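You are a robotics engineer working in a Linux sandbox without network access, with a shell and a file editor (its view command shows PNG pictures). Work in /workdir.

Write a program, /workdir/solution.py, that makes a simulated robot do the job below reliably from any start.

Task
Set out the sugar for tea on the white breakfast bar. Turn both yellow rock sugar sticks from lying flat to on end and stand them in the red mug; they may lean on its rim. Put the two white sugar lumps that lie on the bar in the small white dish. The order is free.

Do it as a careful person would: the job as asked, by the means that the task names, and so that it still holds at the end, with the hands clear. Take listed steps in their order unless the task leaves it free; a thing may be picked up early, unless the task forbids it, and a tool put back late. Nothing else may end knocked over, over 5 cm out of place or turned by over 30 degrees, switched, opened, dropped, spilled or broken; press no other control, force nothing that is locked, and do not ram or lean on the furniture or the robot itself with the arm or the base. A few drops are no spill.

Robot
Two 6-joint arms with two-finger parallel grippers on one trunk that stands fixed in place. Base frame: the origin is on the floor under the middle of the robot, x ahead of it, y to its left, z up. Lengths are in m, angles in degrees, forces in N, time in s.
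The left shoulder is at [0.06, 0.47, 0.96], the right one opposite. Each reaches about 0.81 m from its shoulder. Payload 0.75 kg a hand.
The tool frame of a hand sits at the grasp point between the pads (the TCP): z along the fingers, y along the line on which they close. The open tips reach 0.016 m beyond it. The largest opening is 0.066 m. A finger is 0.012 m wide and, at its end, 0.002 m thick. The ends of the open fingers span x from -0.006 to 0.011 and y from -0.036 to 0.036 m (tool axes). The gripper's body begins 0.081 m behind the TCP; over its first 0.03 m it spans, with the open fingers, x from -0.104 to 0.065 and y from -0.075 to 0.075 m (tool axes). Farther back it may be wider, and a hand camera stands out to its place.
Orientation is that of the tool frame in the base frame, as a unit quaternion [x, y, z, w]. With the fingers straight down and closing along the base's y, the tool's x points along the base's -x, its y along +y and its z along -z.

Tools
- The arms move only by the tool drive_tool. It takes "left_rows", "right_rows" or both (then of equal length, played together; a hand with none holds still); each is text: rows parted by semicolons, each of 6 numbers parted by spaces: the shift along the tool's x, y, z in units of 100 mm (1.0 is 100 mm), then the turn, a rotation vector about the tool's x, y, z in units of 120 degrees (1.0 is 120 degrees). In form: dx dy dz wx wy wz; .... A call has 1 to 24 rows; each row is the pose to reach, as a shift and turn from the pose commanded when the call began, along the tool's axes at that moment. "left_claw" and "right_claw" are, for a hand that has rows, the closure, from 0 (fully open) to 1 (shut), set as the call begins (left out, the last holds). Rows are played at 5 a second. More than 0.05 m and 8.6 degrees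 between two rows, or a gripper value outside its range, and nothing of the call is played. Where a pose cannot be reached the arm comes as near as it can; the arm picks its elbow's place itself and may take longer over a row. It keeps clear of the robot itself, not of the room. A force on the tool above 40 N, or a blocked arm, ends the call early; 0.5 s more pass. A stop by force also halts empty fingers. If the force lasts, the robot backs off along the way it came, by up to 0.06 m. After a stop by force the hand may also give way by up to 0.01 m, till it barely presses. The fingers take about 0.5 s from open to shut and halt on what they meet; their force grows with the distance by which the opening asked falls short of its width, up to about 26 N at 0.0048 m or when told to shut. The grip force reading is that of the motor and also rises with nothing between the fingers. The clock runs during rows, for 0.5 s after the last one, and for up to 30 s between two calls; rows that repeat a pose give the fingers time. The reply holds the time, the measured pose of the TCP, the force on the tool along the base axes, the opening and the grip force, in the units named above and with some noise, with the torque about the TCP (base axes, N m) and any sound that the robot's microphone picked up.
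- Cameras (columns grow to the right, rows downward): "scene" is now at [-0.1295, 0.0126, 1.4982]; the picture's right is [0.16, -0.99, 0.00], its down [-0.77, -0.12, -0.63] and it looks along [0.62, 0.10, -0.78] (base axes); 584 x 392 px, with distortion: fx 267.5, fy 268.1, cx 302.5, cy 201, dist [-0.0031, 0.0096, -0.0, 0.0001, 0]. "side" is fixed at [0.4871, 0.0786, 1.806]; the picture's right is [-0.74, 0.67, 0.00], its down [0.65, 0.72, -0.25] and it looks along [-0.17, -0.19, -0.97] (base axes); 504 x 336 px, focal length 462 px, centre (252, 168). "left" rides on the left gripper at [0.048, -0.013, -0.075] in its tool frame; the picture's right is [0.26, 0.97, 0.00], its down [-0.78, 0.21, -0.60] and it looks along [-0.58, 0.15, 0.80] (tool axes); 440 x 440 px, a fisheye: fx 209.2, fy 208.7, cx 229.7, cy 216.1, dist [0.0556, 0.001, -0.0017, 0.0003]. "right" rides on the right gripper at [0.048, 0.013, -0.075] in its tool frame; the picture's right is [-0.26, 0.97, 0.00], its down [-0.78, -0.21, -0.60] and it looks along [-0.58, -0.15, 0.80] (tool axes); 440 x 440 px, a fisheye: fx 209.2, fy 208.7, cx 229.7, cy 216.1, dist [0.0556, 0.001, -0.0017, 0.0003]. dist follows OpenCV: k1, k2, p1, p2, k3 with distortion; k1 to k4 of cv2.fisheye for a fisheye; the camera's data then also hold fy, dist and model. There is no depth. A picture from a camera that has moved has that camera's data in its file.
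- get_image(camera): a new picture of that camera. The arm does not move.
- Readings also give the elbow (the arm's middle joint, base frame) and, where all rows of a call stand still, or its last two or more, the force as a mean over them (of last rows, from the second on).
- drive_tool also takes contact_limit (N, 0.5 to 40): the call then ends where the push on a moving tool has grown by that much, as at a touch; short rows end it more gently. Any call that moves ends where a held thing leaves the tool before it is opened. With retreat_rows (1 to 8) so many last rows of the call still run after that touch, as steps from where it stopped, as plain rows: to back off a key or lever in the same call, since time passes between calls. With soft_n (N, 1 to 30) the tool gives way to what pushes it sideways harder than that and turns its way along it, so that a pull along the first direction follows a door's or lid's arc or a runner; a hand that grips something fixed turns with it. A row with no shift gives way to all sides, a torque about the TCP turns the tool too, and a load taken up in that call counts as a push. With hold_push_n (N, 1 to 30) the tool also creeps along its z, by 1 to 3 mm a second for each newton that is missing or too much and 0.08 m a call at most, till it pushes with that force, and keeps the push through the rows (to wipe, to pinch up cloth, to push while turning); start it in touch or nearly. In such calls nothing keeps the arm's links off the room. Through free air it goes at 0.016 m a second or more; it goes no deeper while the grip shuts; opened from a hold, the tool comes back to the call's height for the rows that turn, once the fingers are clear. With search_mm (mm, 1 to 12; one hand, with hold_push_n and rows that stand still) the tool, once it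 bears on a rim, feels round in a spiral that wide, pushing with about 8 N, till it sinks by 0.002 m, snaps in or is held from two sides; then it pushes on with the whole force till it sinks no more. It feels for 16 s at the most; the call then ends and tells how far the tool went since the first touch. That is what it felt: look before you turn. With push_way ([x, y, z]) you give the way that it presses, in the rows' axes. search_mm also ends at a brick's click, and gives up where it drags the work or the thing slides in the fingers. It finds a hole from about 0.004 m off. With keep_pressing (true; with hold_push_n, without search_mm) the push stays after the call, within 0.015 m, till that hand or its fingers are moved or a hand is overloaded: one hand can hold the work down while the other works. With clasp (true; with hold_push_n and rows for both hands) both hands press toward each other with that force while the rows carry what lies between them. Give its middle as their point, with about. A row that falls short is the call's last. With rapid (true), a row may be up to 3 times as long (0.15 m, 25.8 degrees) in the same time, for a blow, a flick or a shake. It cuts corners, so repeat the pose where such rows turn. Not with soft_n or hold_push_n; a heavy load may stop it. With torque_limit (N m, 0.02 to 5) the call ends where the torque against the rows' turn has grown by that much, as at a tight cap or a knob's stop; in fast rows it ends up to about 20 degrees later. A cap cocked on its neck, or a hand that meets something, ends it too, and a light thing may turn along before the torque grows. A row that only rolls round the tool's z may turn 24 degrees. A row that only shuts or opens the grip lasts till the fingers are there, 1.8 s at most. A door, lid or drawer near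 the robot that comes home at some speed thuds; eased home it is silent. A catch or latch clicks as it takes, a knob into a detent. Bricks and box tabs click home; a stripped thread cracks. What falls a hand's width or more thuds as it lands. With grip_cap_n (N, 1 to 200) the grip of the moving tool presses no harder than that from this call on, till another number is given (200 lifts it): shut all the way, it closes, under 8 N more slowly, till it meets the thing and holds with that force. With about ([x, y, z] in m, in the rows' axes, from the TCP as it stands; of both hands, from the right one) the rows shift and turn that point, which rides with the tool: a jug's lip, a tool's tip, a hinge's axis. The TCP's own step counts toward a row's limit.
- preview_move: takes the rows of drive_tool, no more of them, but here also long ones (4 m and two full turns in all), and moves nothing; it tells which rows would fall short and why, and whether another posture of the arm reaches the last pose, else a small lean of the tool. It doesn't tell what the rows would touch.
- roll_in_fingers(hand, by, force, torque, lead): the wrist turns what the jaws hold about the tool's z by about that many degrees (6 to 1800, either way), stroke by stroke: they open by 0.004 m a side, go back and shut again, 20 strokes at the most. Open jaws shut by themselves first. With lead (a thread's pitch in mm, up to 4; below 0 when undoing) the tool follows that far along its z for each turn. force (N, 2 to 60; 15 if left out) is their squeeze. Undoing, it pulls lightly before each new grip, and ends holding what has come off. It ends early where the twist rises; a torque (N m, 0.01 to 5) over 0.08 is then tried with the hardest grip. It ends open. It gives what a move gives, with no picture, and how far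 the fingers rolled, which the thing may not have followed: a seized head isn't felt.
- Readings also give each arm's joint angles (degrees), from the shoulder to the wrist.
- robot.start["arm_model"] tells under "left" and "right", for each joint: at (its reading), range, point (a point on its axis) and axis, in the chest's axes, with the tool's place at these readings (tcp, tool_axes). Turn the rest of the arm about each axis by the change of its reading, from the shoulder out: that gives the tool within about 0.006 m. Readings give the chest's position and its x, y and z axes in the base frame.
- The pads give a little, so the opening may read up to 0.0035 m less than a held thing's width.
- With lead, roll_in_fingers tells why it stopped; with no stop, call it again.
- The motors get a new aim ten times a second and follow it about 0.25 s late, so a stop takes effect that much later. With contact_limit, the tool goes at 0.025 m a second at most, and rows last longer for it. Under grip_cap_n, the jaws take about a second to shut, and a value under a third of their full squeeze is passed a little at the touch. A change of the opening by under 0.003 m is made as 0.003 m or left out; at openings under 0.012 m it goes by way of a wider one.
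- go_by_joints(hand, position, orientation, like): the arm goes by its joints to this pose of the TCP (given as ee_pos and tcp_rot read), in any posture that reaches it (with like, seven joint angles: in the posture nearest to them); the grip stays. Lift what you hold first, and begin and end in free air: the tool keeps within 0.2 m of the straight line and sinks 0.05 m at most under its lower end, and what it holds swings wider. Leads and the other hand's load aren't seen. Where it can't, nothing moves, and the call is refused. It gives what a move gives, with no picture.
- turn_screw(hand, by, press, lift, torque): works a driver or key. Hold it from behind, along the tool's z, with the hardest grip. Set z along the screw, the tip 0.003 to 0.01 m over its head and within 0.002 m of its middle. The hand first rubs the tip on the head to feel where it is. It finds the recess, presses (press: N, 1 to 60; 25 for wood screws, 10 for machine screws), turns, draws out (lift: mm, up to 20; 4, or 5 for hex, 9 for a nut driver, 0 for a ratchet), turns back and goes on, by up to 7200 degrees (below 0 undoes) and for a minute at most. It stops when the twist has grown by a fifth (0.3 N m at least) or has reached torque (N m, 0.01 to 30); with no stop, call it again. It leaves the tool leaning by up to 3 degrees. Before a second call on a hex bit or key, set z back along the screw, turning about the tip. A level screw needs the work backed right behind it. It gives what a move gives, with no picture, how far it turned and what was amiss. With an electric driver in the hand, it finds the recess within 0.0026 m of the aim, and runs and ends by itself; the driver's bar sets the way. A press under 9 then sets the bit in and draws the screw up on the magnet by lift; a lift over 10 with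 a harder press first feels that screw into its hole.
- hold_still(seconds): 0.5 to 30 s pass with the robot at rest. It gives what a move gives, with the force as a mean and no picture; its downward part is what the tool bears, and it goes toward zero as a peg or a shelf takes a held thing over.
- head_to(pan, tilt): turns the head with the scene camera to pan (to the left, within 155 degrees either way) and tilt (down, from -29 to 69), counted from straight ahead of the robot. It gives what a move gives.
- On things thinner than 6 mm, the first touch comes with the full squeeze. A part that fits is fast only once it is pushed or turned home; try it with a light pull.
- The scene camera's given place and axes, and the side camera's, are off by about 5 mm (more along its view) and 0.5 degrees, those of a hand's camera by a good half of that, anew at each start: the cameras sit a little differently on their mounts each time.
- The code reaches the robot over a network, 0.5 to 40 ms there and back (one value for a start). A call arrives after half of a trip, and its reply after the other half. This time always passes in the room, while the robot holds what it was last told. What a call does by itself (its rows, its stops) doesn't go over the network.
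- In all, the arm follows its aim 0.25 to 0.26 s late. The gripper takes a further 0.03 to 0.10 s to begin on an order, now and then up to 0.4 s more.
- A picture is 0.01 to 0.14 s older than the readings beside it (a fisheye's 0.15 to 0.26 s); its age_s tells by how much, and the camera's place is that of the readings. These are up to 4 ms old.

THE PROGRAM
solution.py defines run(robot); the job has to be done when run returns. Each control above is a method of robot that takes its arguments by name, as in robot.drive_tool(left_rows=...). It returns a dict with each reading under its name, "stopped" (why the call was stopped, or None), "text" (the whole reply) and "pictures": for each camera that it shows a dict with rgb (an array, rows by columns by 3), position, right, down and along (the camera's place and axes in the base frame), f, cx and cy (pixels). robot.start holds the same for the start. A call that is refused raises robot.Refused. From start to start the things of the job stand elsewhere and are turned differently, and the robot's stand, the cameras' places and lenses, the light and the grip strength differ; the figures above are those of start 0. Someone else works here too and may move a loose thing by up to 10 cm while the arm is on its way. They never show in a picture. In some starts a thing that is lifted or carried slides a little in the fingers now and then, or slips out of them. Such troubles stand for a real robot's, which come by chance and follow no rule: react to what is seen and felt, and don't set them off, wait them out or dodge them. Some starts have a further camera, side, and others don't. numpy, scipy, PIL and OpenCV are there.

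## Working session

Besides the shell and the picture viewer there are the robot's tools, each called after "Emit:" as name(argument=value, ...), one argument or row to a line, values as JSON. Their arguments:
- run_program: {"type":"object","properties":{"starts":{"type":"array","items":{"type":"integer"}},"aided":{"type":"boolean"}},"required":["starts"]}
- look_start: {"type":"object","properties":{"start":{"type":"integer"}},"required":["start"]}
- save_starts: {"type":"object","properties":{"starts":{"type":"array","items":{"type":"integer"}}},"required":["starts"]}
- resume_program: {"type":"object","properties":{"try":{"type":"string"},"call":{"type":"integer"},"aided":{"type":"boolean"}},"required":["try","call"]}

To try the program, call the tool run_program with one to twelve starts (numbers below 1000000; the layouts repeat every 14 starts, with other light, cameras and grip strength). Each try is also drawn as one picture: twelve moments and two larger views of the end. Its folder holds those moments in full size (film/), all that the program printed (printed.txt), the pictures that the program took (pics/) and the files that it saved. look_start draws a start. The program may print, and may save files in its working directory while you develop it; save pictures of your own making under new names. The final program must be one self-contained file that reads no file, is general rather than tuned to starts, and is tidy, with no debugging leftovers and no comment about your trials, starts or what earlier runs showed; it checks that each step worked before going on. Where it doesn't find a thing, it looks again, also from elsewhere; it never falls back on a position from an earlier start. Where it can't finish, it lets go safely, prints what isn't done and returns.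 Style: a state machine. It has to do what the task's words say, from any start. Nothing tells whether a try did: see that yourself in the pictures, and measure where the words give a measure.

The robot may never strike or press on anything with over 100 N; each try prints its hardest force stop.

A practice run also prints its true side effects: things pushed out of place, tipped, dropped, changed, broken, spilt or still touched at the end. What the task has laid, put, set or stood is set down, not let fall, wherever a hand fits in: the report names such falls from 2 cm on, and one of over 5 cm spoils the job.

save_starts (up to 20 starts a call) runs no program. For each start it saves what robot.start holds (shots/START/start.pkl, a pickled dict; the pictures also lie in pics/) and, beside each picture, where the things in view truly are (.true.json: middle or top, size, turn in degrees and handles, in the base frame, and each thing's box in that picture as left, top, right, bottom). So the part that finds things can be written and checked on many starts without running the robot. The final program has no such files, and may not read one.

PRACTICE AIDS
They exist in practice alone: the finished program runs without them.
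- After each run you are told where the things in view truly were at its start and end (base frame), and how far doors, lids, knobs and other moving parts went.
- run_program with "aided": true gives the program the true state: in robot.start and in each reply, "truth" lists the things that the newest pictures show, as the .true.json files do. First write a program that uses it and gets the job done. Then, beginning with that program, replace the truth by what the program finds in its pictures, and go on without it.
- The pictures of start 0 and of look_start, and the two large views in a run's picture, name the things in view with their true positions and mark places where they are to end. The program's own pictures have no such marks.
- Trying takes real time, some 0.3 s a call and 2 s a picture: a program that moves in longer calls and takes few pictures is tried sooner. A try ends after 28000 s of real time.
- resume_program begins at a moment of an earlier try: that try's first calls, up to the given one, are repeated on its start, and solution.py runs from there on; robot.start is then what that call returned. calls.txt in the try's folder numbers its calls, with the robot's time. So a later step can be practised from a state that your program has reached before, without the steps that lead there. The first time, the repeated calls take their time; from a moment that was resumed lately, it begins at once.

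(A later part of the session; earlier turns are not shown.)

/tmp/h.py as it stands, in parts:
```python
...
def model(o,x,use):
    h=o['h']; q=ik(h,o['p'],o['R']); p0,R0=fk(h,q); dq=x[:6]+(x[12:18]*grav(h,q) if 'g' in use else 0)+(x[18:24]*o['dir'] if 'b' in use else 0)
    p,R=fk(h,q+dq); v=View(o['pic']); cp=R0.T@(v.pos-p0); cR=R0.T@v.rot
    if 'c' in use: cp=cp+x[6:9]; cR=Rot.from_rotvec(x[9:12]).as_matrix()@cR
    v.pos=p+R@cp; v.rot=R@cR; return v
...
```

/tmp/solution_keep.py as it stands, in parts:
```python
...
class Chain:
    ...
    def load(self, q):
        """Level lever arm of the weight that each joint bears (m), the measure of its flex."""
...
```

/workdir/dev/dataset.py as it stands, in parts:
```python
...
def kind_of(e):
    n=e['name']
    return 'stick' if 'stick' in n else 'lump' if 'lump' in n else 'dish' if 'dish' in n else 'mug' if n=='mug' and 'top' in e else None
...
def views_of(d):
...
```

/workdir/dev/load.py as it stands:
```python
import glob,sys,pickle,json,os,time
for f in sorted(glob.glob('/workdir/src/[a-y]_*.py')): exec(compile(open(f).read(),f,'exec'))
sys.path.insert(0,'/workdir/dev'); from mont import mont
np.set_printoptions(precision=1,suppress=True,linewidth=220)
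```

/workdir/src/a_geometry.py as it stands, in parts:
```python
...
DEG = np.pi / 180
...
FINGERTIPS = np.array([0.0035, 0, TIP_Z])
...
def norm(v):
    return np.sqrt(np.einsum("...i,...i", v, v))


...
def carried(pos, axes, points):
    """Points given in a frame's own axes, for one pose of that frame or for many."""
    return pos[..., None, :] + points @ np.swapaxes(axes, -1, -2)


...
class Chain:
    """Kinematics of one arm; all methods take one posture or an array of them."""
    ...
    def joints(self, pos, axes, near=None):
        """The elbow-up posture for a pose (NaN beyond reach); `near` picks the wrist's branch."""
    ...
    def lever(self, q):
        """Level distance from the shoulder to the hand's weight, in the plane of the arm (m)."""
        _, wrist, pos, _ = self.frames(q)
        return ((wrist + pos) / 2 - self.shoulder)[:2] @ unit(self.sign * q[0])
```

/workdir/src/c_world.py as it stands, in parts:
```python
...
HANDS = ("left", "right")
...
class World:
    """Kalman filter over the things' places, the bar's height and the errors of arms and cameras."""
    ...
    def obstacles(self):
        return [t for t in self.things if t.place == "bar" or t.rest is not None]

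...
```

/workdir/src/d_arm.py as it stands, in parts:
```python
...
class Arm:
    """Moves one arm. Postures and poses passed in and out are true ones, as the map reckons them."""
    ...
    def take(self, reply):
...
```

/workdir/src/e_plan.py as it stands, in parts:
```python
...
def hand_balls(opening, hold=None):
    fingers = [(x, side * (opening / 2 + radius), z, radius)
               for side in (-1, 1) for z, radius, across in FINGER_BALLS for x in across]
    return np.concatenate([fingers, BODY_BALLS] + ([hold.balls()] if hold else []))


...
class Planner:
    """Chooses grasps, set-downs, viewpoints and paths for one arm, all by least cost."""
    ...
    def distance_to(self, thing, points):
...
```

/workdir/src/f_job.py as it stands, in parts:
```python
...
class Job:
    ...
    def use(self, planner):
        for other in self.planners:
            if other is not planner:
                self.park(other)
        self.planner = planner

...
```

View /tmp/m.png

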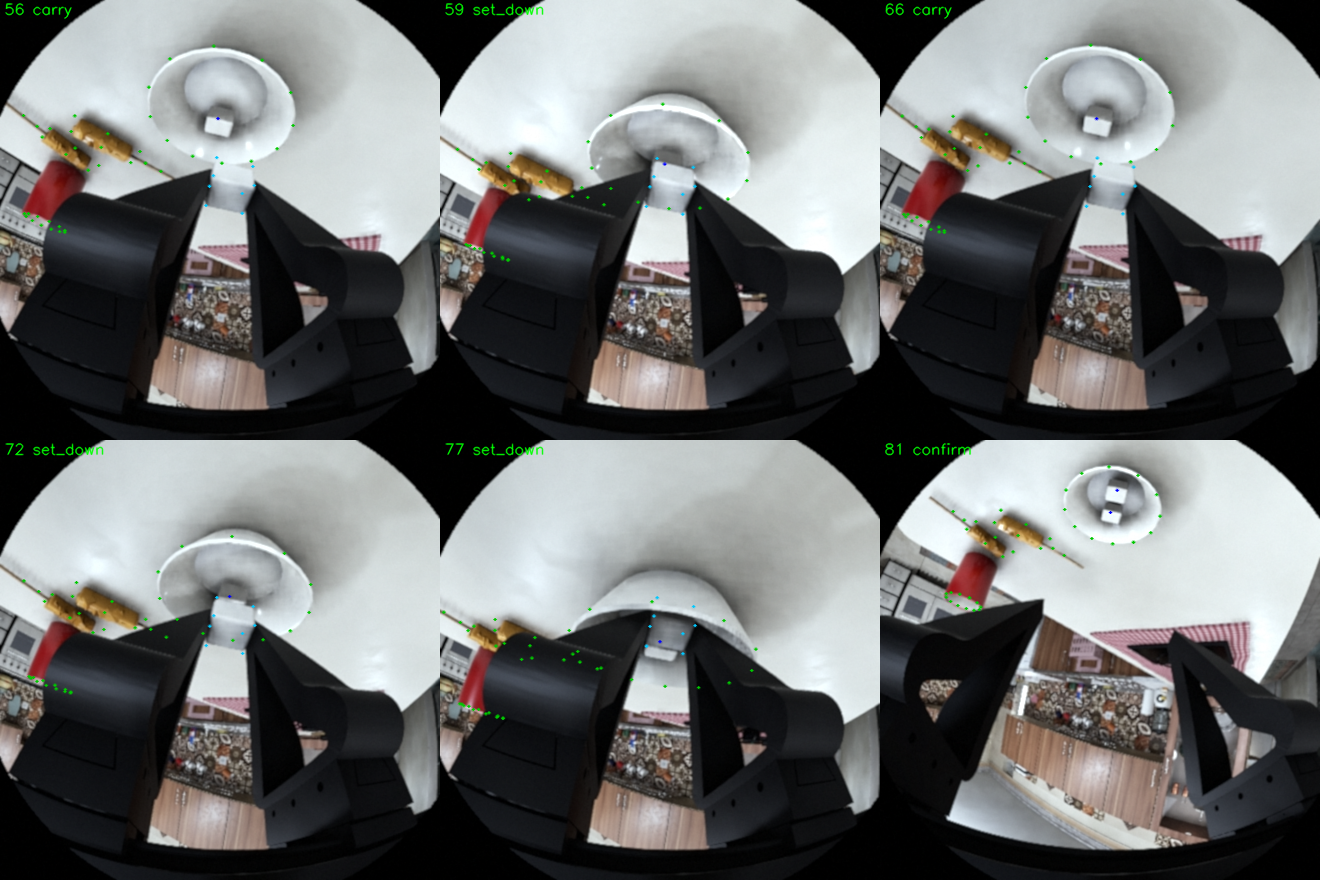

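```bash
cd /workdir && cat > dev/steps.py <<'E'
# usage: steps.py run first last : readings, true pose and modelled clearance call by call
exec(open('/workdir/dev/load.py').read())
d=sys.argv[1]; a0,a1=int(sys.argv[2]),int(sys.argv[3])
log=pickle.load(open(d+'/log.pkl','rb')); start=log[0][2]
W=World({h:Chain(start['arm_model'][h],start['chest position']) for h in HANDS})
class R: pass
R.start=start
arms={h:Arm(R,W,h) for h in HANDS}; n=0; note=None
for name,k,r in log:
    if name=='note':
        note=k; W.x=k['x'].copy()
        for t,(pl,rest) in zip(W.things,k['things']): t.place,t.rest=pl,rest
        continue
    if name=='start': continue
    n+=1
    if name=='get_image': continue
    for a in arms.values(): a.take(r)
    if a0<=n<=a1:
        h=note['hand']; a=arms[h]; pl=Planner(W,a); pos,ax=a.pose
        balls=hand_balls(a.opening); P=carried(pos,ax,balls[:,:3]); gaps={t.kind+str(i):round(float((pl.distance_to(t,P)-balls[:,3]).min()*1000),1) for i,t in enumerate(W.things) if t in W.obstacles()}
        rows=k.get(h+'_rows','').split(';')
        print(n,'t%.1f'%r['time'],'tip',(pos+ax@FINGERTIPS)*1000,'row',(ax@np.array(rows[-1].split()[:3],float))*100 if rows[0] else name,'F',r[h+'_contact_force'],'open %.1f'%(a.opening*1000),'q',a.read/DEG,{k:g for k,g in gaps.items() if g<15})
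E
OMP_NUM_THREADS=1 python3 dev/steps.py runs/013_start7 55 80 | cut -c1-230
```

```text
55 t93.7 tip [533.4  27.  971.5] row [ 26.3 -94.5  47.8] F [-20.7, 20.1, -5.9] open 18.6 q [43.5 42.4 44.5 -2.  63.4 -1.1] {}
58 t97.8 tip [519.4  24.1 938.4] row [-15.7  -2.1  -8.8] F [21.8, -21.3, 2.0] open 18.6 q [44.7 40.7 53.8 -2.7 56.4 -0.4] {}
61 t101.4 tip [518.3  22.6 934.4] row [-1.5 -0.9 -7.4] F [19.9, -19.0, 3.2] open 18.6 q [44.8 40.6 54.8 -2.5 55.2 -0.4] {}
62 t103.1 tip [516.6  23.1 921.9] row [ -0.8   0.2 -13.5] F [18.0, -18.3, 2.2] open 18.6 q [44.8 40.4 57.5 -2.6 52.4 -0.2] {'dish1': 14.3}
63 t104.7 tip [516.7  22.2 918.7] row [ -0.6   0.3 -28.3] F [0.8, -2.1, 5.0] open 18.6 q [44.7 40.5 58.2 -2.  51.4 -0.2] {'dish1': 12.0}
64 t106.2 tip [517.4  23.6 938.1] row [ 3.6  2.8 51.3] F [-1.7, 1.0, -8.2] open 18.6 q [44.6 40.1 55.1 -2.  55.4 -0.3] {}
65 t108.2 tip [534.5  27.  969.6] row [16.9  3.1  5. ] F [-21.9, 19.2, -6.8] open 18.6 q [43.2 42.5 44.7 -1.4 62.8 -1.8] {}
68 t113.0 tip [470.1  -2.5 995.7] row [-64.  -31.8  27.8] F [-16.1, 21.0, -7.3] open 18.6 q [50.5 36.  51.4 -6.  63.3  6.1] {}
71 t117.2 tip [515.7  22.7 946.1] row [ 45.1  26.9 -56.8] F [1.6, -2.0, 6.6] open 18.6 q [45.  39.7 54.2 -2.8 56.4  0.4] {}
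74 t120.8 tip [517.   22.8 932.5] row [  0.3  -0.1 -13.3] F [2.1, -3.3, 6.5] open 18.6 q [44.8 40.4 55.5 -2.6 54.6 -0.4] {}
75 t122.5 tip [517.2  23.  920.8] row [ -0.5  -0.  -12.5] F [0.7, -1.6, 5.6] open 18.6 q [44.8 40.8 56.9 -2.5 52.8 -0.4] {'dish1': 14.6}
76 t124.3 tip [517.7  23.  907.9] row [ -0.7  -0.3 -12.6] F [2.4, -3.9, 6.6] open 18.6 q [44.7 41.2 58.7 -2.6 50.3 -0.3] {'dish1': 6.4}
78 t126.2 tip [518.   23.2 907.3] row [0. 0. 0.] F [-0.5, -0.7, 5.8] open 26.7 q [44.7 41.3 58.7 -2.5 50.3 -0.4] {'dish1': 4.3}
79 t127.9 tip [517.9  25.3 934. ] row [ 2.6  1.3 59.4] F [-0.2, 0.4, -7.2] open 26.7 q [44.7 41.  53.7 -3.  56.8 -0.2] {}
80 t130.1 tip [ 504.1   53.1 1055.1] row [-26.6  48.7 104. ] F [14.5, -15.3, 5.0] open 65.8 q [43.4 24.  64.  -1.5 52.4 -2. ] {}
```

```bash
cd /workdir && cat > dev/fric.py <<'E'
exec(open('/workdir/dev/load.py').read())
def data(d):
    log=pickle.load(open(d+'/log.pkl','rb')); start=log[0][2]
    W=World({h:Chain(start['arm_model'][h],start['chest position']) for h in HANDS})
    class R: pass
    R.start=start
    arms={h:Arm(R,W,h) for h in HANDS}; n=0; out=[]; hold=False
    for name,k,r in log:
        if name=='note': hold=k['hold'] is not None; continue
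        if name=='start': continue
        n+=1
        if name=='get_image': continue
        for h,a in arms.items():
            old=a.read; a.take(r)
            if name=='go_by_joints' and k['hand']==h: a.command=(np.array(k['position']),Rotation.from_quat(k['orientation']).as_matrix())
            if h+'_rows' in k:
                rows=np.array([x.split() for x in k[h+'_rows'].split(';')],float); pos,ax=a.command
                P=pos+rows[:,:3]@ax.T/10; A=ax@Rotation.from_rotvec(rows[:,3:]*120*DEG).as_matrix()
                Q=a.model.joints(P,A,a.read); q0=a.model.joints(pos,ax,a.read); a.command=P[-1],A[-1]
                if r['stopped']: a.command=a.read_pose; continue
                Q=np.r_[[q0],Q]
                if len(rows)>=2 and np.abs(rows[-1]-rows[-2]).max()<1e-9: out.append(dict(n=n,h=h,Q=Q,old=old,read=a.read,lever=a.model.lever(a.read),F=r[h+'_contact_force']))
    return out
if __name__=='__main__':
  import matplotlib; matplotlib.use('Agg'); import matplotlib.pyplot as plt
E
python3 -c "import matplotlib" ; cat > /tmp/t.py <<'E'
exec(open('/workdir/dev/fric.py').read().split("if __name__")[0])
np.set_printoptions(precision=2)
for d in sys.argv[1:]:
  D=data(d)
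  for h in HANDS:
    for j in range(5):
        rows=[]
        for e in D:
            if e['h']!=h: continue
            Q=e['Q'][:,j]; dq=e['read'][j]-e['old'][j]
            # monotone moves only
            s=np.sign(dq)
            if abs(dq)<0.3*DEG or (s*Q).max()-s*Q[-1]>0.1*DEG: continue
            rows.append((s,e['lever'],(Q[-1]-e['read'][j])/DEG,abs(dq)/DEG))
        if len(rows)<8: continue
        R=np.array(rows); A=np.c_[R[:,0],np.ones(len(R)),R[:,1]-0.45,R[:,0]*(R[:,1]-0.45),R[:,0]*(R[:,3]>3)]; c=np.linalg.lstsq(A,R[:,2],rcond=None)[0]
        print(d[-6:],h,j,len(R),'fric,bias,sag,fricslope,big',c,'rms %.2f'%(A@c-R[:,2]).std())
E
OMP_NUM_THREADS=1 python3 /tmp/t.py runs/013_start6 runs/013_start7 runs/011_start0 runs/011_start3 runs/011_start4
```

```text
start6 right 0 69 fric,bias,sag,fricslope,big [ 0.16 -0.09 -0.23 -0.11 -0.03] rms 0.14
start6 right 1 107 fric,bias,sag,fricslope,big [ 0.93 -0.76 -3.87  1.5   0.02] rms 0.23
start6 right 2 102 fric,bias,sag,fricslope,big [ 0.25  0.07  1.18  0.37 -0.03] rms 0.39
start6 right 3 80 fric,bias,sag,fricslope,big [ 0.12 -0.12  1.52 -0.55  0.04] rms 0.27
start6 right 4 106 fric,bias,sag,fricslope,big [ 0.14 -0.18 -1.35  0.72 -0.02] rms 0.29
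start7 left 0 14 fric,bias,sag,fricslope,big [-0.02  0.23 -1.13  0.85  0.1 ] rms 0.06
start7 left 1 31 fric,bias,sag,fricslope,big [ 0.94 -0.28 -3.65  2.56  0.02] rms 0.16
start7 left 2 37 fric,bias,sag,fricslope,big [ 0.73 -0.36  0.78 -0.42 -0.5 ] rms 0.28
start7 left 3 16 fric,bias,sag,fricslope,big [-0.04 -0.4  -0.28  0.25  0.12] rms 0.15
start7 left 4 35 fric,bias,sag,fricslope,big [ 0.37  0.1  -1.32 -0.89 -0.16] rms 0.24
start7 right 0 26 fric,bias,sag,fricslope,big [ 0.08  0.02 -0.46  0.5   0.04] rms 0.14
start7 right 1 48 fric,bias,sag,fricslope,big [ 0.95 -0.91 -4.78  1.34  0.2 ] rms 0.38
start7 right 2 72 fric,bias,sag,fricslope,big [ 0.45 -0.35  1.56 -0.32  0.1 ] rms 0.33
start7 right 3 48 fric,bias,sag,fricslope,big [-0.17 -0.25  2.04  1.55  0.35] rms 0.21
start7 right 4 63 fric,bias,sag,fricslope,big [ 0.24 -0.09 -0.15 -0.15 -0.02] rms 0.28
start0 left 0 9 fric,bias,sag,fricslope,big [-0.32  0.17 -0.76  2.1   0.18] rms 0.09
start0 left 1 13 fric,bias,sag,fricslope,big [ 1.15 -0.18 -3.02  0.61  0.01] rms 0.18
start0 left 2 17 fric,bias,sag,fricslope,big [ 0.42 -0.14  0.78 -0.66  0.01] rms 0.32
start0 left 3 9 fric,bias,sag,fricslope,big [ 0.16 -0.57  2.23 -0.51 -0.01] rms 0.25
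start0 left 4 16 fric,bias,sag,fricslope,big [ 0.37 -0.11 -0.41 -1.58  0.05] rms 0.28
start0 right 0 16 fric,bias,sag,fricslope,big [ 0.18  0.05 -0.11  0.94 -0.06] rms 0.14
start0 right 1 24 fric,bias,sag,fricslope,big [ 1.06 -0.66 -4.01  1.11  0.06] rms 0.17
start0 right 2 27 fric,bias,sag,fricslope,big [0.33 0.08 2.86 0.95 0.01] rms 0.25
start0 right 3 23 fric,bias,sag,fricslope,big [-0.06 -0.26  1.38  1.58  0.16] rms 0.32
start0 right 4 25 fric,bias,sag,fricslope,big [ 0.31 -0.2   0.17  2.04 -0.2 ] rms 0.26
start3 left 0 12 fric,bias,sag,fricslope,big [-0.02 -0.01  0.22 -0.25  0.2 ] rms 0.09
start3 left 1 15 fric,bias,sag,fricslope,big [ 0.44  0.15 -8.08  4.11  0.44] rms 0.24
start3 left 2 22 fric,bias,sag,fricslope,big [ 1.   -0.73  6.26 -5.19 -0.16] rms 0.56
start3 left 3 13 fric,bias,sag,fricslope,big [ -1.43   1.38 -12.6    9.63   0.23] rms 0.18
start3 left 4 19 fric,bias,sag,fricslope,big [-0.54  0.03 -3.4   2.69  0.42] rms 0.26
start3 right 0 16 fric,bias,sag,fricslope,big [0.1  0.08 0.91 0.52 0.06] rms 0.14
start3 right 1 24 fric,bias,sag,fricslope,big [ 0.9  -0.59 -4.92  0.64  0.2 ] rms 0.19
start3 right 2 26 fric,bias,sag,fricslope,big [ 0.61  0.1   3.23  0.71 -0.24] rms 0.37
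start3 right 3 22 fric,bias,sag,fricslope,big [-0.09 -0.35 -0.86 -0.65  0.3 ] rms 0.23
start3 right 4 25 fric,bias,sag,fricslope,big [ 0.22 -0.34 -2.24 -0.8  -0.02] rms 0.26
start4 right 0 25 fric,bias,sag,fricslope,big [ 0.07 -0.07  0.05 -0.08  0.04] rms 0.11
start4 right 1 38 fric,bias,sag,fricslope,big [ 0.96 -0.75 -4.51  0.92  0.02] rms 0.19
start4 right 2 42 fric,bias,sag,fricslope,big [ 0.41 -0.06  2.47 -0.96 -0.04] rms 0.31
start4 right 3 24 fric,bias,sag,fricslope,big [ 0.19  0.16 -0.32 -0.83 -0.1 ] rms 0.15
start4 right 4 39 fric,bias,sag,fricslope,big [ 0.08 -0.16 -1.35 -0.83  0.11] rms 0.25Traceback (most recent call last):
  File "<string>", line 1, in <module>
    import matplotlib
ModuleNotFoundError: No module named 'matplotlib'
```

```bash
cd /workdir && OMP_NUM_THREADS=1 python3 dev/pics.py runs/013_start7 196 200 203 206 209 226; cat > dev/t_inhand.py <<'E'
# the held stick's true middle in tool axes against the program's belief
src=open('/workdir/dev/dataset.py').read().split("if __name__")[0]; exec(src)
for d in sys.argv[1:]:
    for W,v,k,nxt,truth,way,arms in views_of(d):
        if not k['hold'] or k['piece']<4 or not truth or not v.hand: continue
        pos,ax=k['pose']; hp,ha,w=k['hold']; mid=hp+ha[:,0]*0.0385
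        T=[(np.array(e['centre'])-pos)@ax for e in truth if kind_of(e)=='stick']
        if not T: continue
        t=min(T,key=lambda t:norm(t-mid))
        print(d[-2:],k['n'],k['state'],'true',t*1000,'belief',mid*1000,'err',(mid-t)*1000,'open %.1f'%(arms[k['hand']].opening*1000))
E
OMP_NUM_THREADS=1 python3 dev/t_inhand.py runs/013_start7 runs/013_start6
```

```text
t7 98 grasp true [29.4  0.7 24.6] belief [29.   0.  26.4] err [-0.3 -0.7  1.8] open 2.1
t7 102 carry true [23.  -1.8 24.2] belief [28.5  0.  27.3] err [5.5 1.8 3.1] open 2.1
t7 105 set_down true [22.9  1.1 26.5] belief [25.9  0.  25.8] err [ 3.  -1.1 -0.7] open 2.1
t7 115 set_down true [23.4  0.9 26.7] belief [25.9  0.  25.8] err [ 2.6 -0.9 -0.9] open 2.1
t7 116 set_down true [23.4  0.9 26.7] belief [25.9  0.  25.8] err [ 2.6 -0.9 -0.9] open 2.1
t7 152 grasp true [15.3  0.6  3.6] belief [14.3  0.   7.2] err [-1.  -0.6  3.5] open 2.1
t7 156 set_down true [15.  -0.7  4.1] belief [14.3  0.   7.2] err [-0.7  0.7  3.1] open 2.1
t7 165 set_down true [15.2 -0.5  4.2] belief [14.3  0.   7.2] err [-0.9  0.5  3. ] open 2.1
t7 196 grasp true [32.4 -0.5 16.7] belief [32.   0.  18.4] err [-0.4  0.5  1.7] open 2.1
t7 200 carry true [30.1  1.9 16.5] belief [31.4  0.  20.4] err [ 1.2 -1.9  3.9] open 2.1
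t7 203 set_down true [29.5  1.1 19.2] belief [31.4  0.  20.4] err [ 1.9 -1.1  1.2] open 2.1
t7 206 carry true [32.4  0.9 19.2] belief [29.   0.  18.1] err [-3.4 -0.9 -1.2] open 2.1
t7 209 set_down true [32.   1.6 21.2] belief [31.2  0.  20.9] err [-0.8 -1.6 -0.3] open 2.1
t7 212 carry true [35.6  0.9 22.3] belief [32.5  0.  25.8] err [-3.1 -0.9  3.4] open 2.1
t7 215 set_down true [33.   1.7 24.7] belief [35.3  0.  26.9] err [ 2.2 -1.7  2.2] open 2.1
t7 226 set_down true [33.3  1.  24.2] belief [32.5  0.  25.8] err [-0.8 -1.   1.5] open 2.1
t7 227 set_down true [33.3  1.  24.2] belief [32.5  0.  25.8] err [-0.8 -1.   1.5] open 2.1
t6 158 grasp true [35.2  0.6  8.2] belief [33.   0.   9.5] err [-2.2 -0.6  1.3] open 1.8
t6 162 carry true [34.4  0.2  7.4] belief [33.   0.   9.5] err [-1.4 -0.2  2.1] open 1.8
t6 165 set_down true [33.2  0.2  7.5] belief [33.  0.  8.] err [-0.2 -0.2  0.4] open 1.8
t6 176 set_down true [32.9 -0.6  8.5] belief [33.  0.  8.] err [ 0.1  0.6 -0.6] open 1.8
t6 177 set_down true [32.9 -0.6  8.5] belief [33.  0.  8.] err [ 0.1  0.6 -0.6] open 1.8
t6 230 grasp true [-28.4   1.3  24.7] belief [-31.4   0.   27.7] err [-3.  -1.3  3. ] open 15.0
t6 234 set_down true [-24.7   0.2  23.6] belief [-28.7   0.   26.4] err [-4.  -0.2  2.8] open 15.0
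t6 241 set_down true [-23.8  -0.9  24. ] belief [-28.7   0.   26.4] err [-4.8  0.9  2.4] open 15.0
t6 258 grasp true [31.1 -1.6 29. ] belief [27.7  0.  28.8] err [-3.5  1.6 -0.1] open 1.8
t6 262 carry true [26.3  0.3 28.4] belief [27.7  0.  28.8] err [ 1.4 -0.3  0.4] open 1.8
t6 265 set_down true [25.6 -0.3 27.9] belief [27.   0.  29.7] err [1.4 0.3 1.8] open 1.8
t6 275 set_down true [26.1 -0.2 28.2] belief [28.   0.  28.4] err [1.9 0.2 0.2] open 1.8
t6 276 set_down true [26.1 -0.2 28.2] belief [28.   0.  28.4] err [1.9 0.2 0.2] open 1.8
```

View /tmp/m.png

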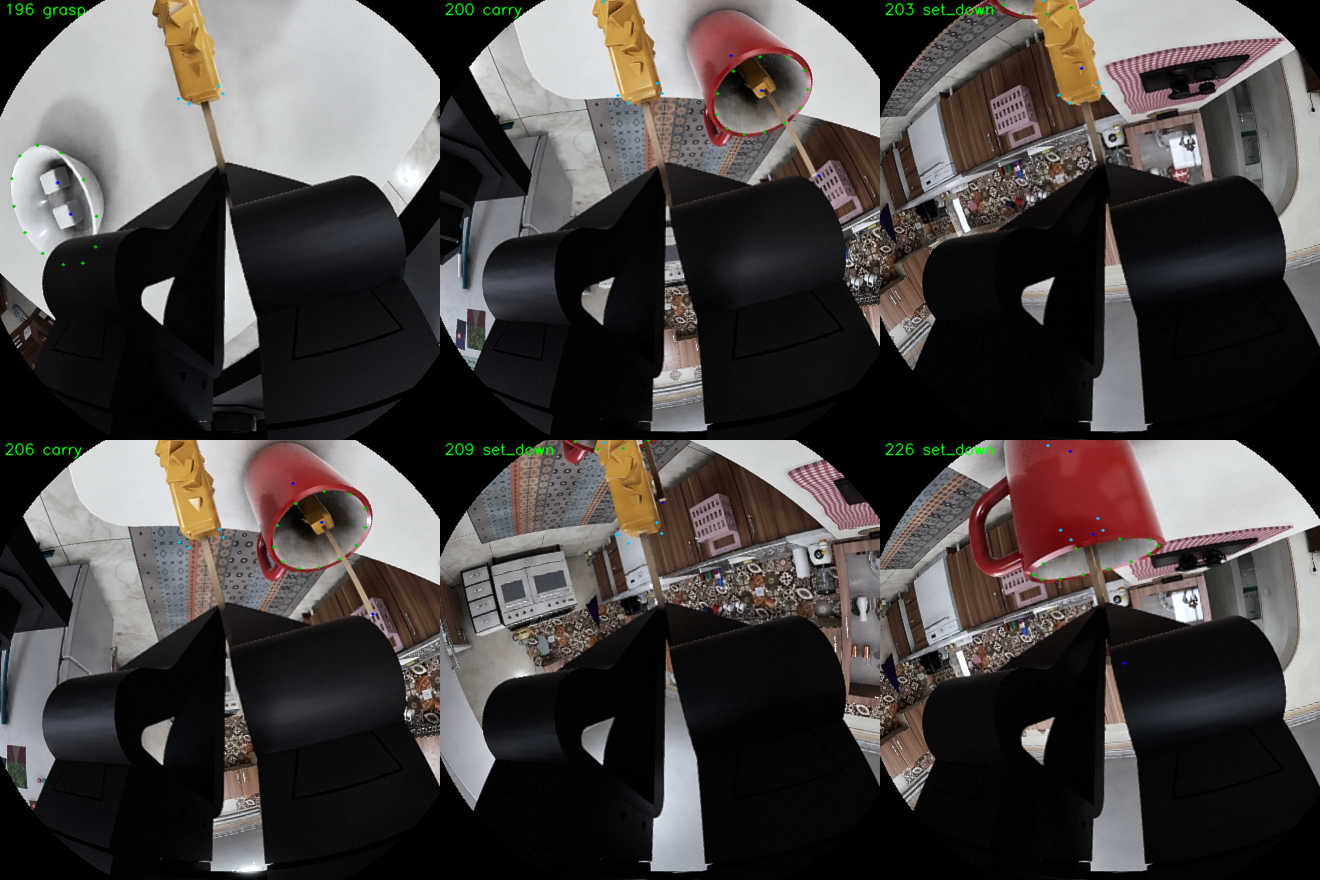

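```bash
cd /workdir && sed -n 48,58p runs/013_start7/printed.txt | cut -c1-200; OMP_NUM_THREADS=1 python3 dev/steps.py runs/013_start7 127 135 | cut -c1-230;  OMP_NUM_THREADS=1 python3 dev/steps.py runs/013_start7 174 182 | cut -c1-230; python3 - <<'E'
import pickle
log=pickle.load(open('/workdir/runs/013_start7/log.pkl','rb')); n=0
for name,k,r in log:
    if name in('note','start'): continue
    n+=1
    if n in (132,133,179,180): print(n,name,{a:(b if len(str(b))<300 else str(b)[:300]) for a,b in k.items()},'\n',[l for l in r['text'].split('\n') if not l.startswith('left')],'\n')
E
OMP_NUM_THREADS=1 python3 dev/pics.py runs/013_start7 126 131 139 173 178 186
```

```text
   holds [[6, -6, 12, 0]]
 plan 4 ('right', 13.3, False) 5.1s
[122 t=223] inspect right 4
 124 insp r -dHHsH 1.3 
 126 gras r --HHsH 0.1 
 130 down c13.3 RELAY tilt 20 left [-0.8 -0.5 -0.5] lag [0 1 0] side 2
   !! call 133 drive_tool STOPPED stopped in row 5 (right hand): the held thing left the tool; the commanded pose is now the measured one | time: 249.8 / left_ee_pos: [0.2486, 0.5072, 1.1422] / left_t
grasp: stopped in row 5 (right hand): the held thing left the tool; the commanded pose is now the measured one
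[134 t=251] recover right 4
 137 surv h mdHHsH 0.4 [('stick', [507, -117])]
 plan 4 ('right', 14.1, False) 7.6s
127 t241.2 tip [ 559.  -103.7  929.4] row [ 28.6   6.4 -15.9] F [-20.1, -16.0, -5.4] open 26.0 q [39.4 45.1 43.8 -9.5 72.5 29.7] {}
128 t243.0 tip [ 558.7 -103.4  917.7] row [-1.4 -0.6 -6.8] F [10.8, 10.6, 4.2] open 26.0 q [39.4 45.1 46.  -9.5 70.4 29.7] {}
129 t244.5 tip [ 559.5 -105.2  908. ] row [-0.3 -0.3 -5.2] F [14.4, 11.6, 4.2] open 26.0 q [ 39.4  45.1  47.9 -10.1  68.6  30.7] {'stick4': 10.9}
130 t246.3 tip [ 557.2 -104.2  897.1] row [ -2.   1. -13.] F [12.2, 9.0, 3.5] open 26.0 q [39.4 45.  50.1 -9.7 66.6 30.8] {'mug0': 11.7, 'stick4': 10.9}
132 t248.1 tip [ 557.2 -104.2  896.1] row [0. 0. 0.] F [15.7, 12.5, 5.1] open 2.1 q [39.4 45.  50.3 -9.7 66.4 30.6] {'mug0': 11.1, 'stick4': -1.0}
133 t249.8 tip [ 557.  -102.6  932.7] row [ 1.9  2.2 42.6] F [12.8, 10.4, 5.1] open 0.0 q [39.5 45.2 43.  -9.2 73.5 29.3] {}
134 t250.6 tip [ 555.8 -103.7  927.8] row go_by_joints F [-1.0, -0.1, 5.0] open 0.0 q [39.5 45.4 43.3 -9.2 73.6 29.3] {}
135 t251.9 tip [ 555.4 -103.9  917.1] row [ 1.4 -1.  -5.8] F [-22.7, -18.2, -5.2] open 0.0 q [39.5 46.6 43.  -9.1 73.9 29.2] {'stick4': 11.9}
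174 t344.7 tip [436.9 -72.3 930. ] row [  0.2  -2.3 -19.7] F [1.3, 4.0, 5.2] open 26.0 q [ 58.4  46.   45.9 -30.6  92.9 -76.8] {}
175 t346.4 tip [436.7 -72.3 920.5] row [-0.7 -0.6 -9.1] F [2.0, 4.9, 6.2] open 26.0 q [ 58.4  46.1  47.6 -30.6  91.4 -75.9] {}
176 t348.2 tip [435.7 -72.5 907.4] row [ -0.8  -0.9 -12.6] F [1.7, 5.7, 5.3] open 26.0 q [ 58.4  46.3  49.7 -30.3  89.4 -75.1] {'stick4': 11.4}
177 t349.8 tip [435.7 -72.7 899. ] row [ 0.5 -0.8 -8.9] F [1.3, 4.2, 5.1] open 26.0 q [ 58.4  46.3  51.2 -30.4  88.  -74.4] {'stick4': 10.1}
179 t351.6 tip [435.9 -73.6 896.9] row [0. 0. 0.] F [-9.9, -16.3, -0.9] open 2.1 q [ 58.4  46.3  51.7 -30.5  87.7 -74.3] {'stick4': -1.8}
180 t353.7 tip [435.5 -74.5 931.7] row [ 3.8  2.6 58.7] F [-6.8, -12.9, -3.5] open 0.0 q [ 58.4  46.3  45.  -30.7  94.3 -77.6] {}
181 t354.4 tip [435.2 -74.7 926.7] row go_by_joints F [-5.9, -9.1, 0.1] open 0.0 q [ 58.4  46.8  45.2 -30.7  94.2 -77.6] {}
182 t355.8 tip [436.4 -73.2 928.5] row [3.  1.5 4.1] F [-14.5, -23.7, -5.1] open 0.0 q [ 58.4  47.7  43.1 -30.7  95.4 -78.4] {}
132 drive_tool {'right_rows': '0.00000 0.00000 0.00000 0.00000 0.00000 0.00000;0.00000 0.00000 0.00000 0.00000 0.00000 0.00000;0.00000 0.00000 0.00000 0.00000 0.00000 0.00000;0.00000 0.00000 0.00000 0.00000 0.00000 0.00000;0.00000 0.00000 0.00000 0.00000 0.00000 0.00000', 'right_claw': 1.0, 'grip_cap_n': 200} 
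 ['time: 248.1', 'right_ee_pos: [0.5554, -0.1028, 0.9153]', 'right_tcp_rot: [-0.097, 0.979, 0.024, 0.177]', 'right_contact_force: [15.7, 12.5, 5.1]', 'right_mean force: [15.4, 12.16, 5.11]', 'right_wrist_torque: [-0.18, 0.41, -0.11]', 'right_grip_width: 0.0021', 'right_finger_force: 22.1', 'right_joint angles: [39.4, 44.9, 0.0, 50.4, -9.7, 66.3, 30.5]', 'right_elbow: [0.256, -0.309, 1.1301]', "right joints allow a turn about the tool's z of: [140.0, -200.0]", 'chest position: [-0.0001, -0.0003, 0.96]', 'chest axes: [[1.0, 0.0, 0.0001], [0.0, 1.0, 0.0], [-0.0001, 0.0, 1.0]]', 'head pan, tilt: [0.0, 45.1]'] 

133 drive_tool {'right_rows': '-0.05875 0.00939 -0.12499 -0.00296 -0.00494 -0.00053;-0.12430 0.01457 -0.28987 -0.00430 -0.00793 -0.00062;-0.16064 0.01689 -0.38080 -0.00268 -0.00561 -0.00094;-0.16675 0.01768 -0.39266 -0.00060 -0.00203 -0.00155;-0.16675 0.01768 -0.39266 -0.00060 -0.00203 -0.00155;-0.16675 0.01768 -0.39266 -0.00060 '} 
 ['time: 249.8', 'right_ee_pos: [0.5555, -0.101, 0.9519]', 'right_tcp_rot: [-0.098, 0.979, 0.024, 0.176]', 'right_contact_force: [12.8, 10.4, 5.1]', 'right_wrist_torque: [-0.16, 0.31, -0.03]', 'right_grip_width: 0.0', 'right_finger_force: 17.0', 'right_joint angles: [39.5, 45.0, 0.0, 43.4, -9.2, 73.3, 29.2]', 'right_elbow: [0.256, -0.308, 1.1301]', "right joints allow a turn about the tool's z of: [140.0, -200.0]", 'chest position: [-0.0001, -0.0003, 0.96]', 'chest axes: [[1.0, 0.0, 0.0], [0.0, 1.0, 0.0], [0.0, 0.0, 1.0]]', 'head pan, tilt: [0.0, 45.1]', 'stopped in row 5 (right hand): the held thing left the tool; the commanded pose is now the measured one'] 

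179 drive_tool {'right_rows': '0.00000 0.00000 0.00000 0.00000 0.00000 0.00000;0.00000 0.00000 0.00000 0.00000 0.00000 0.00000;0.00000 0.00000 0.00000 0.00000 0.00000 0.00000;0.00000 0.00000 0.00000 0.00000 0.00000 0.00000;0.00000 0.00000 0.00000 0.00000 0.00000 0.00000', 'right_claw': 1.0, 'grip_cap_n': 200} 
 ['time: 351.6', 'right_ee_pos: [0.429, -0.0641, 0.9115]', 'right_tcp_rot: [0.892, -0.365, 0.253, 0.083]', 'right_contact_force: [-9.9, -16.3, -0.9]', 'right_mean force: [-1.58, -1.3, 4.08]', 'right_wrist_torque: [0.24, -0.16, 0.24]', 'right_grip_width: 0.0021', 'right_finger_force: 22.1', 'right_joint angles: [58.4, 46.3, 0.0, 51.7, -30.6, 87.7, -74.4]', 'right_elbow: [0.1949, -0.2499, 1.1241]', "right joints allow a turn about the tool's z of: [250.0, -100.0]", 'chest position: [-0.0001, -0.0003, 0.96]', 'chest axes: [[1.0, 0.0, 0.0], [0.0, 1.0, 0.0], [0.0, 0.0, 1.0]]', 'head pan, tilt: [0.0, 45.1]'] 

180 drive_tool {'right_rows': '0.07647 -0.01624 -0.12518 0.00634 -0.00078 0.00182;0.19293 -0.02859 -0.31984 0.01254 -0.00224 0.00693;0.27558 -0.03365 -0.45444 0.01364 -0.00216 0.00895;0.30558 -0.03545 -0.50218 0.01253 -0.00158 0.00896;0.30558 -0.03545 -0.50218 0.01253 -0.00158 0.00896;0.30558 -0.03545 -0.50218 0.01253 -0.00158 0.'} 
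 ['time: 353.7', 'right_ee_pos: [0.4289, -0.0645, 0.9463]', 'right_tcp_rot: [0.89, -0.367, 0.253, 0.091]', 'right_contact_force: [-6.8, -12.9, -3.5]', 'right_mean force: [-0.77, -1.11, -8.02]', 'right_wrist_torque: [0.29, -0.06, 0.19]', 'right_grip_width: 0.0', 'right_finger_force: 17.0', 'right_joint angles: [58.4, 46.3, 0.0, 45.1, -30.7, 94.3, -77.6]', 'right_elbow: [0.1949, -0.2499, 1.1241]', "right joints allow a turn about the tool's z of: [250.0, -90.0]", 'chest position: [-0.0001, -0.0003, 0.96]', 'chest axes: [[1.0, 0.0, 0.0], [0.0, 1.0, 0.0], [0.0, 0.0, 1.0]]', 'head pan, tilt: [0.0, 45.1]', 'stopped in row 6 (right hand): the held thing left the tool; the commanded pose is now the measured one'] 
```

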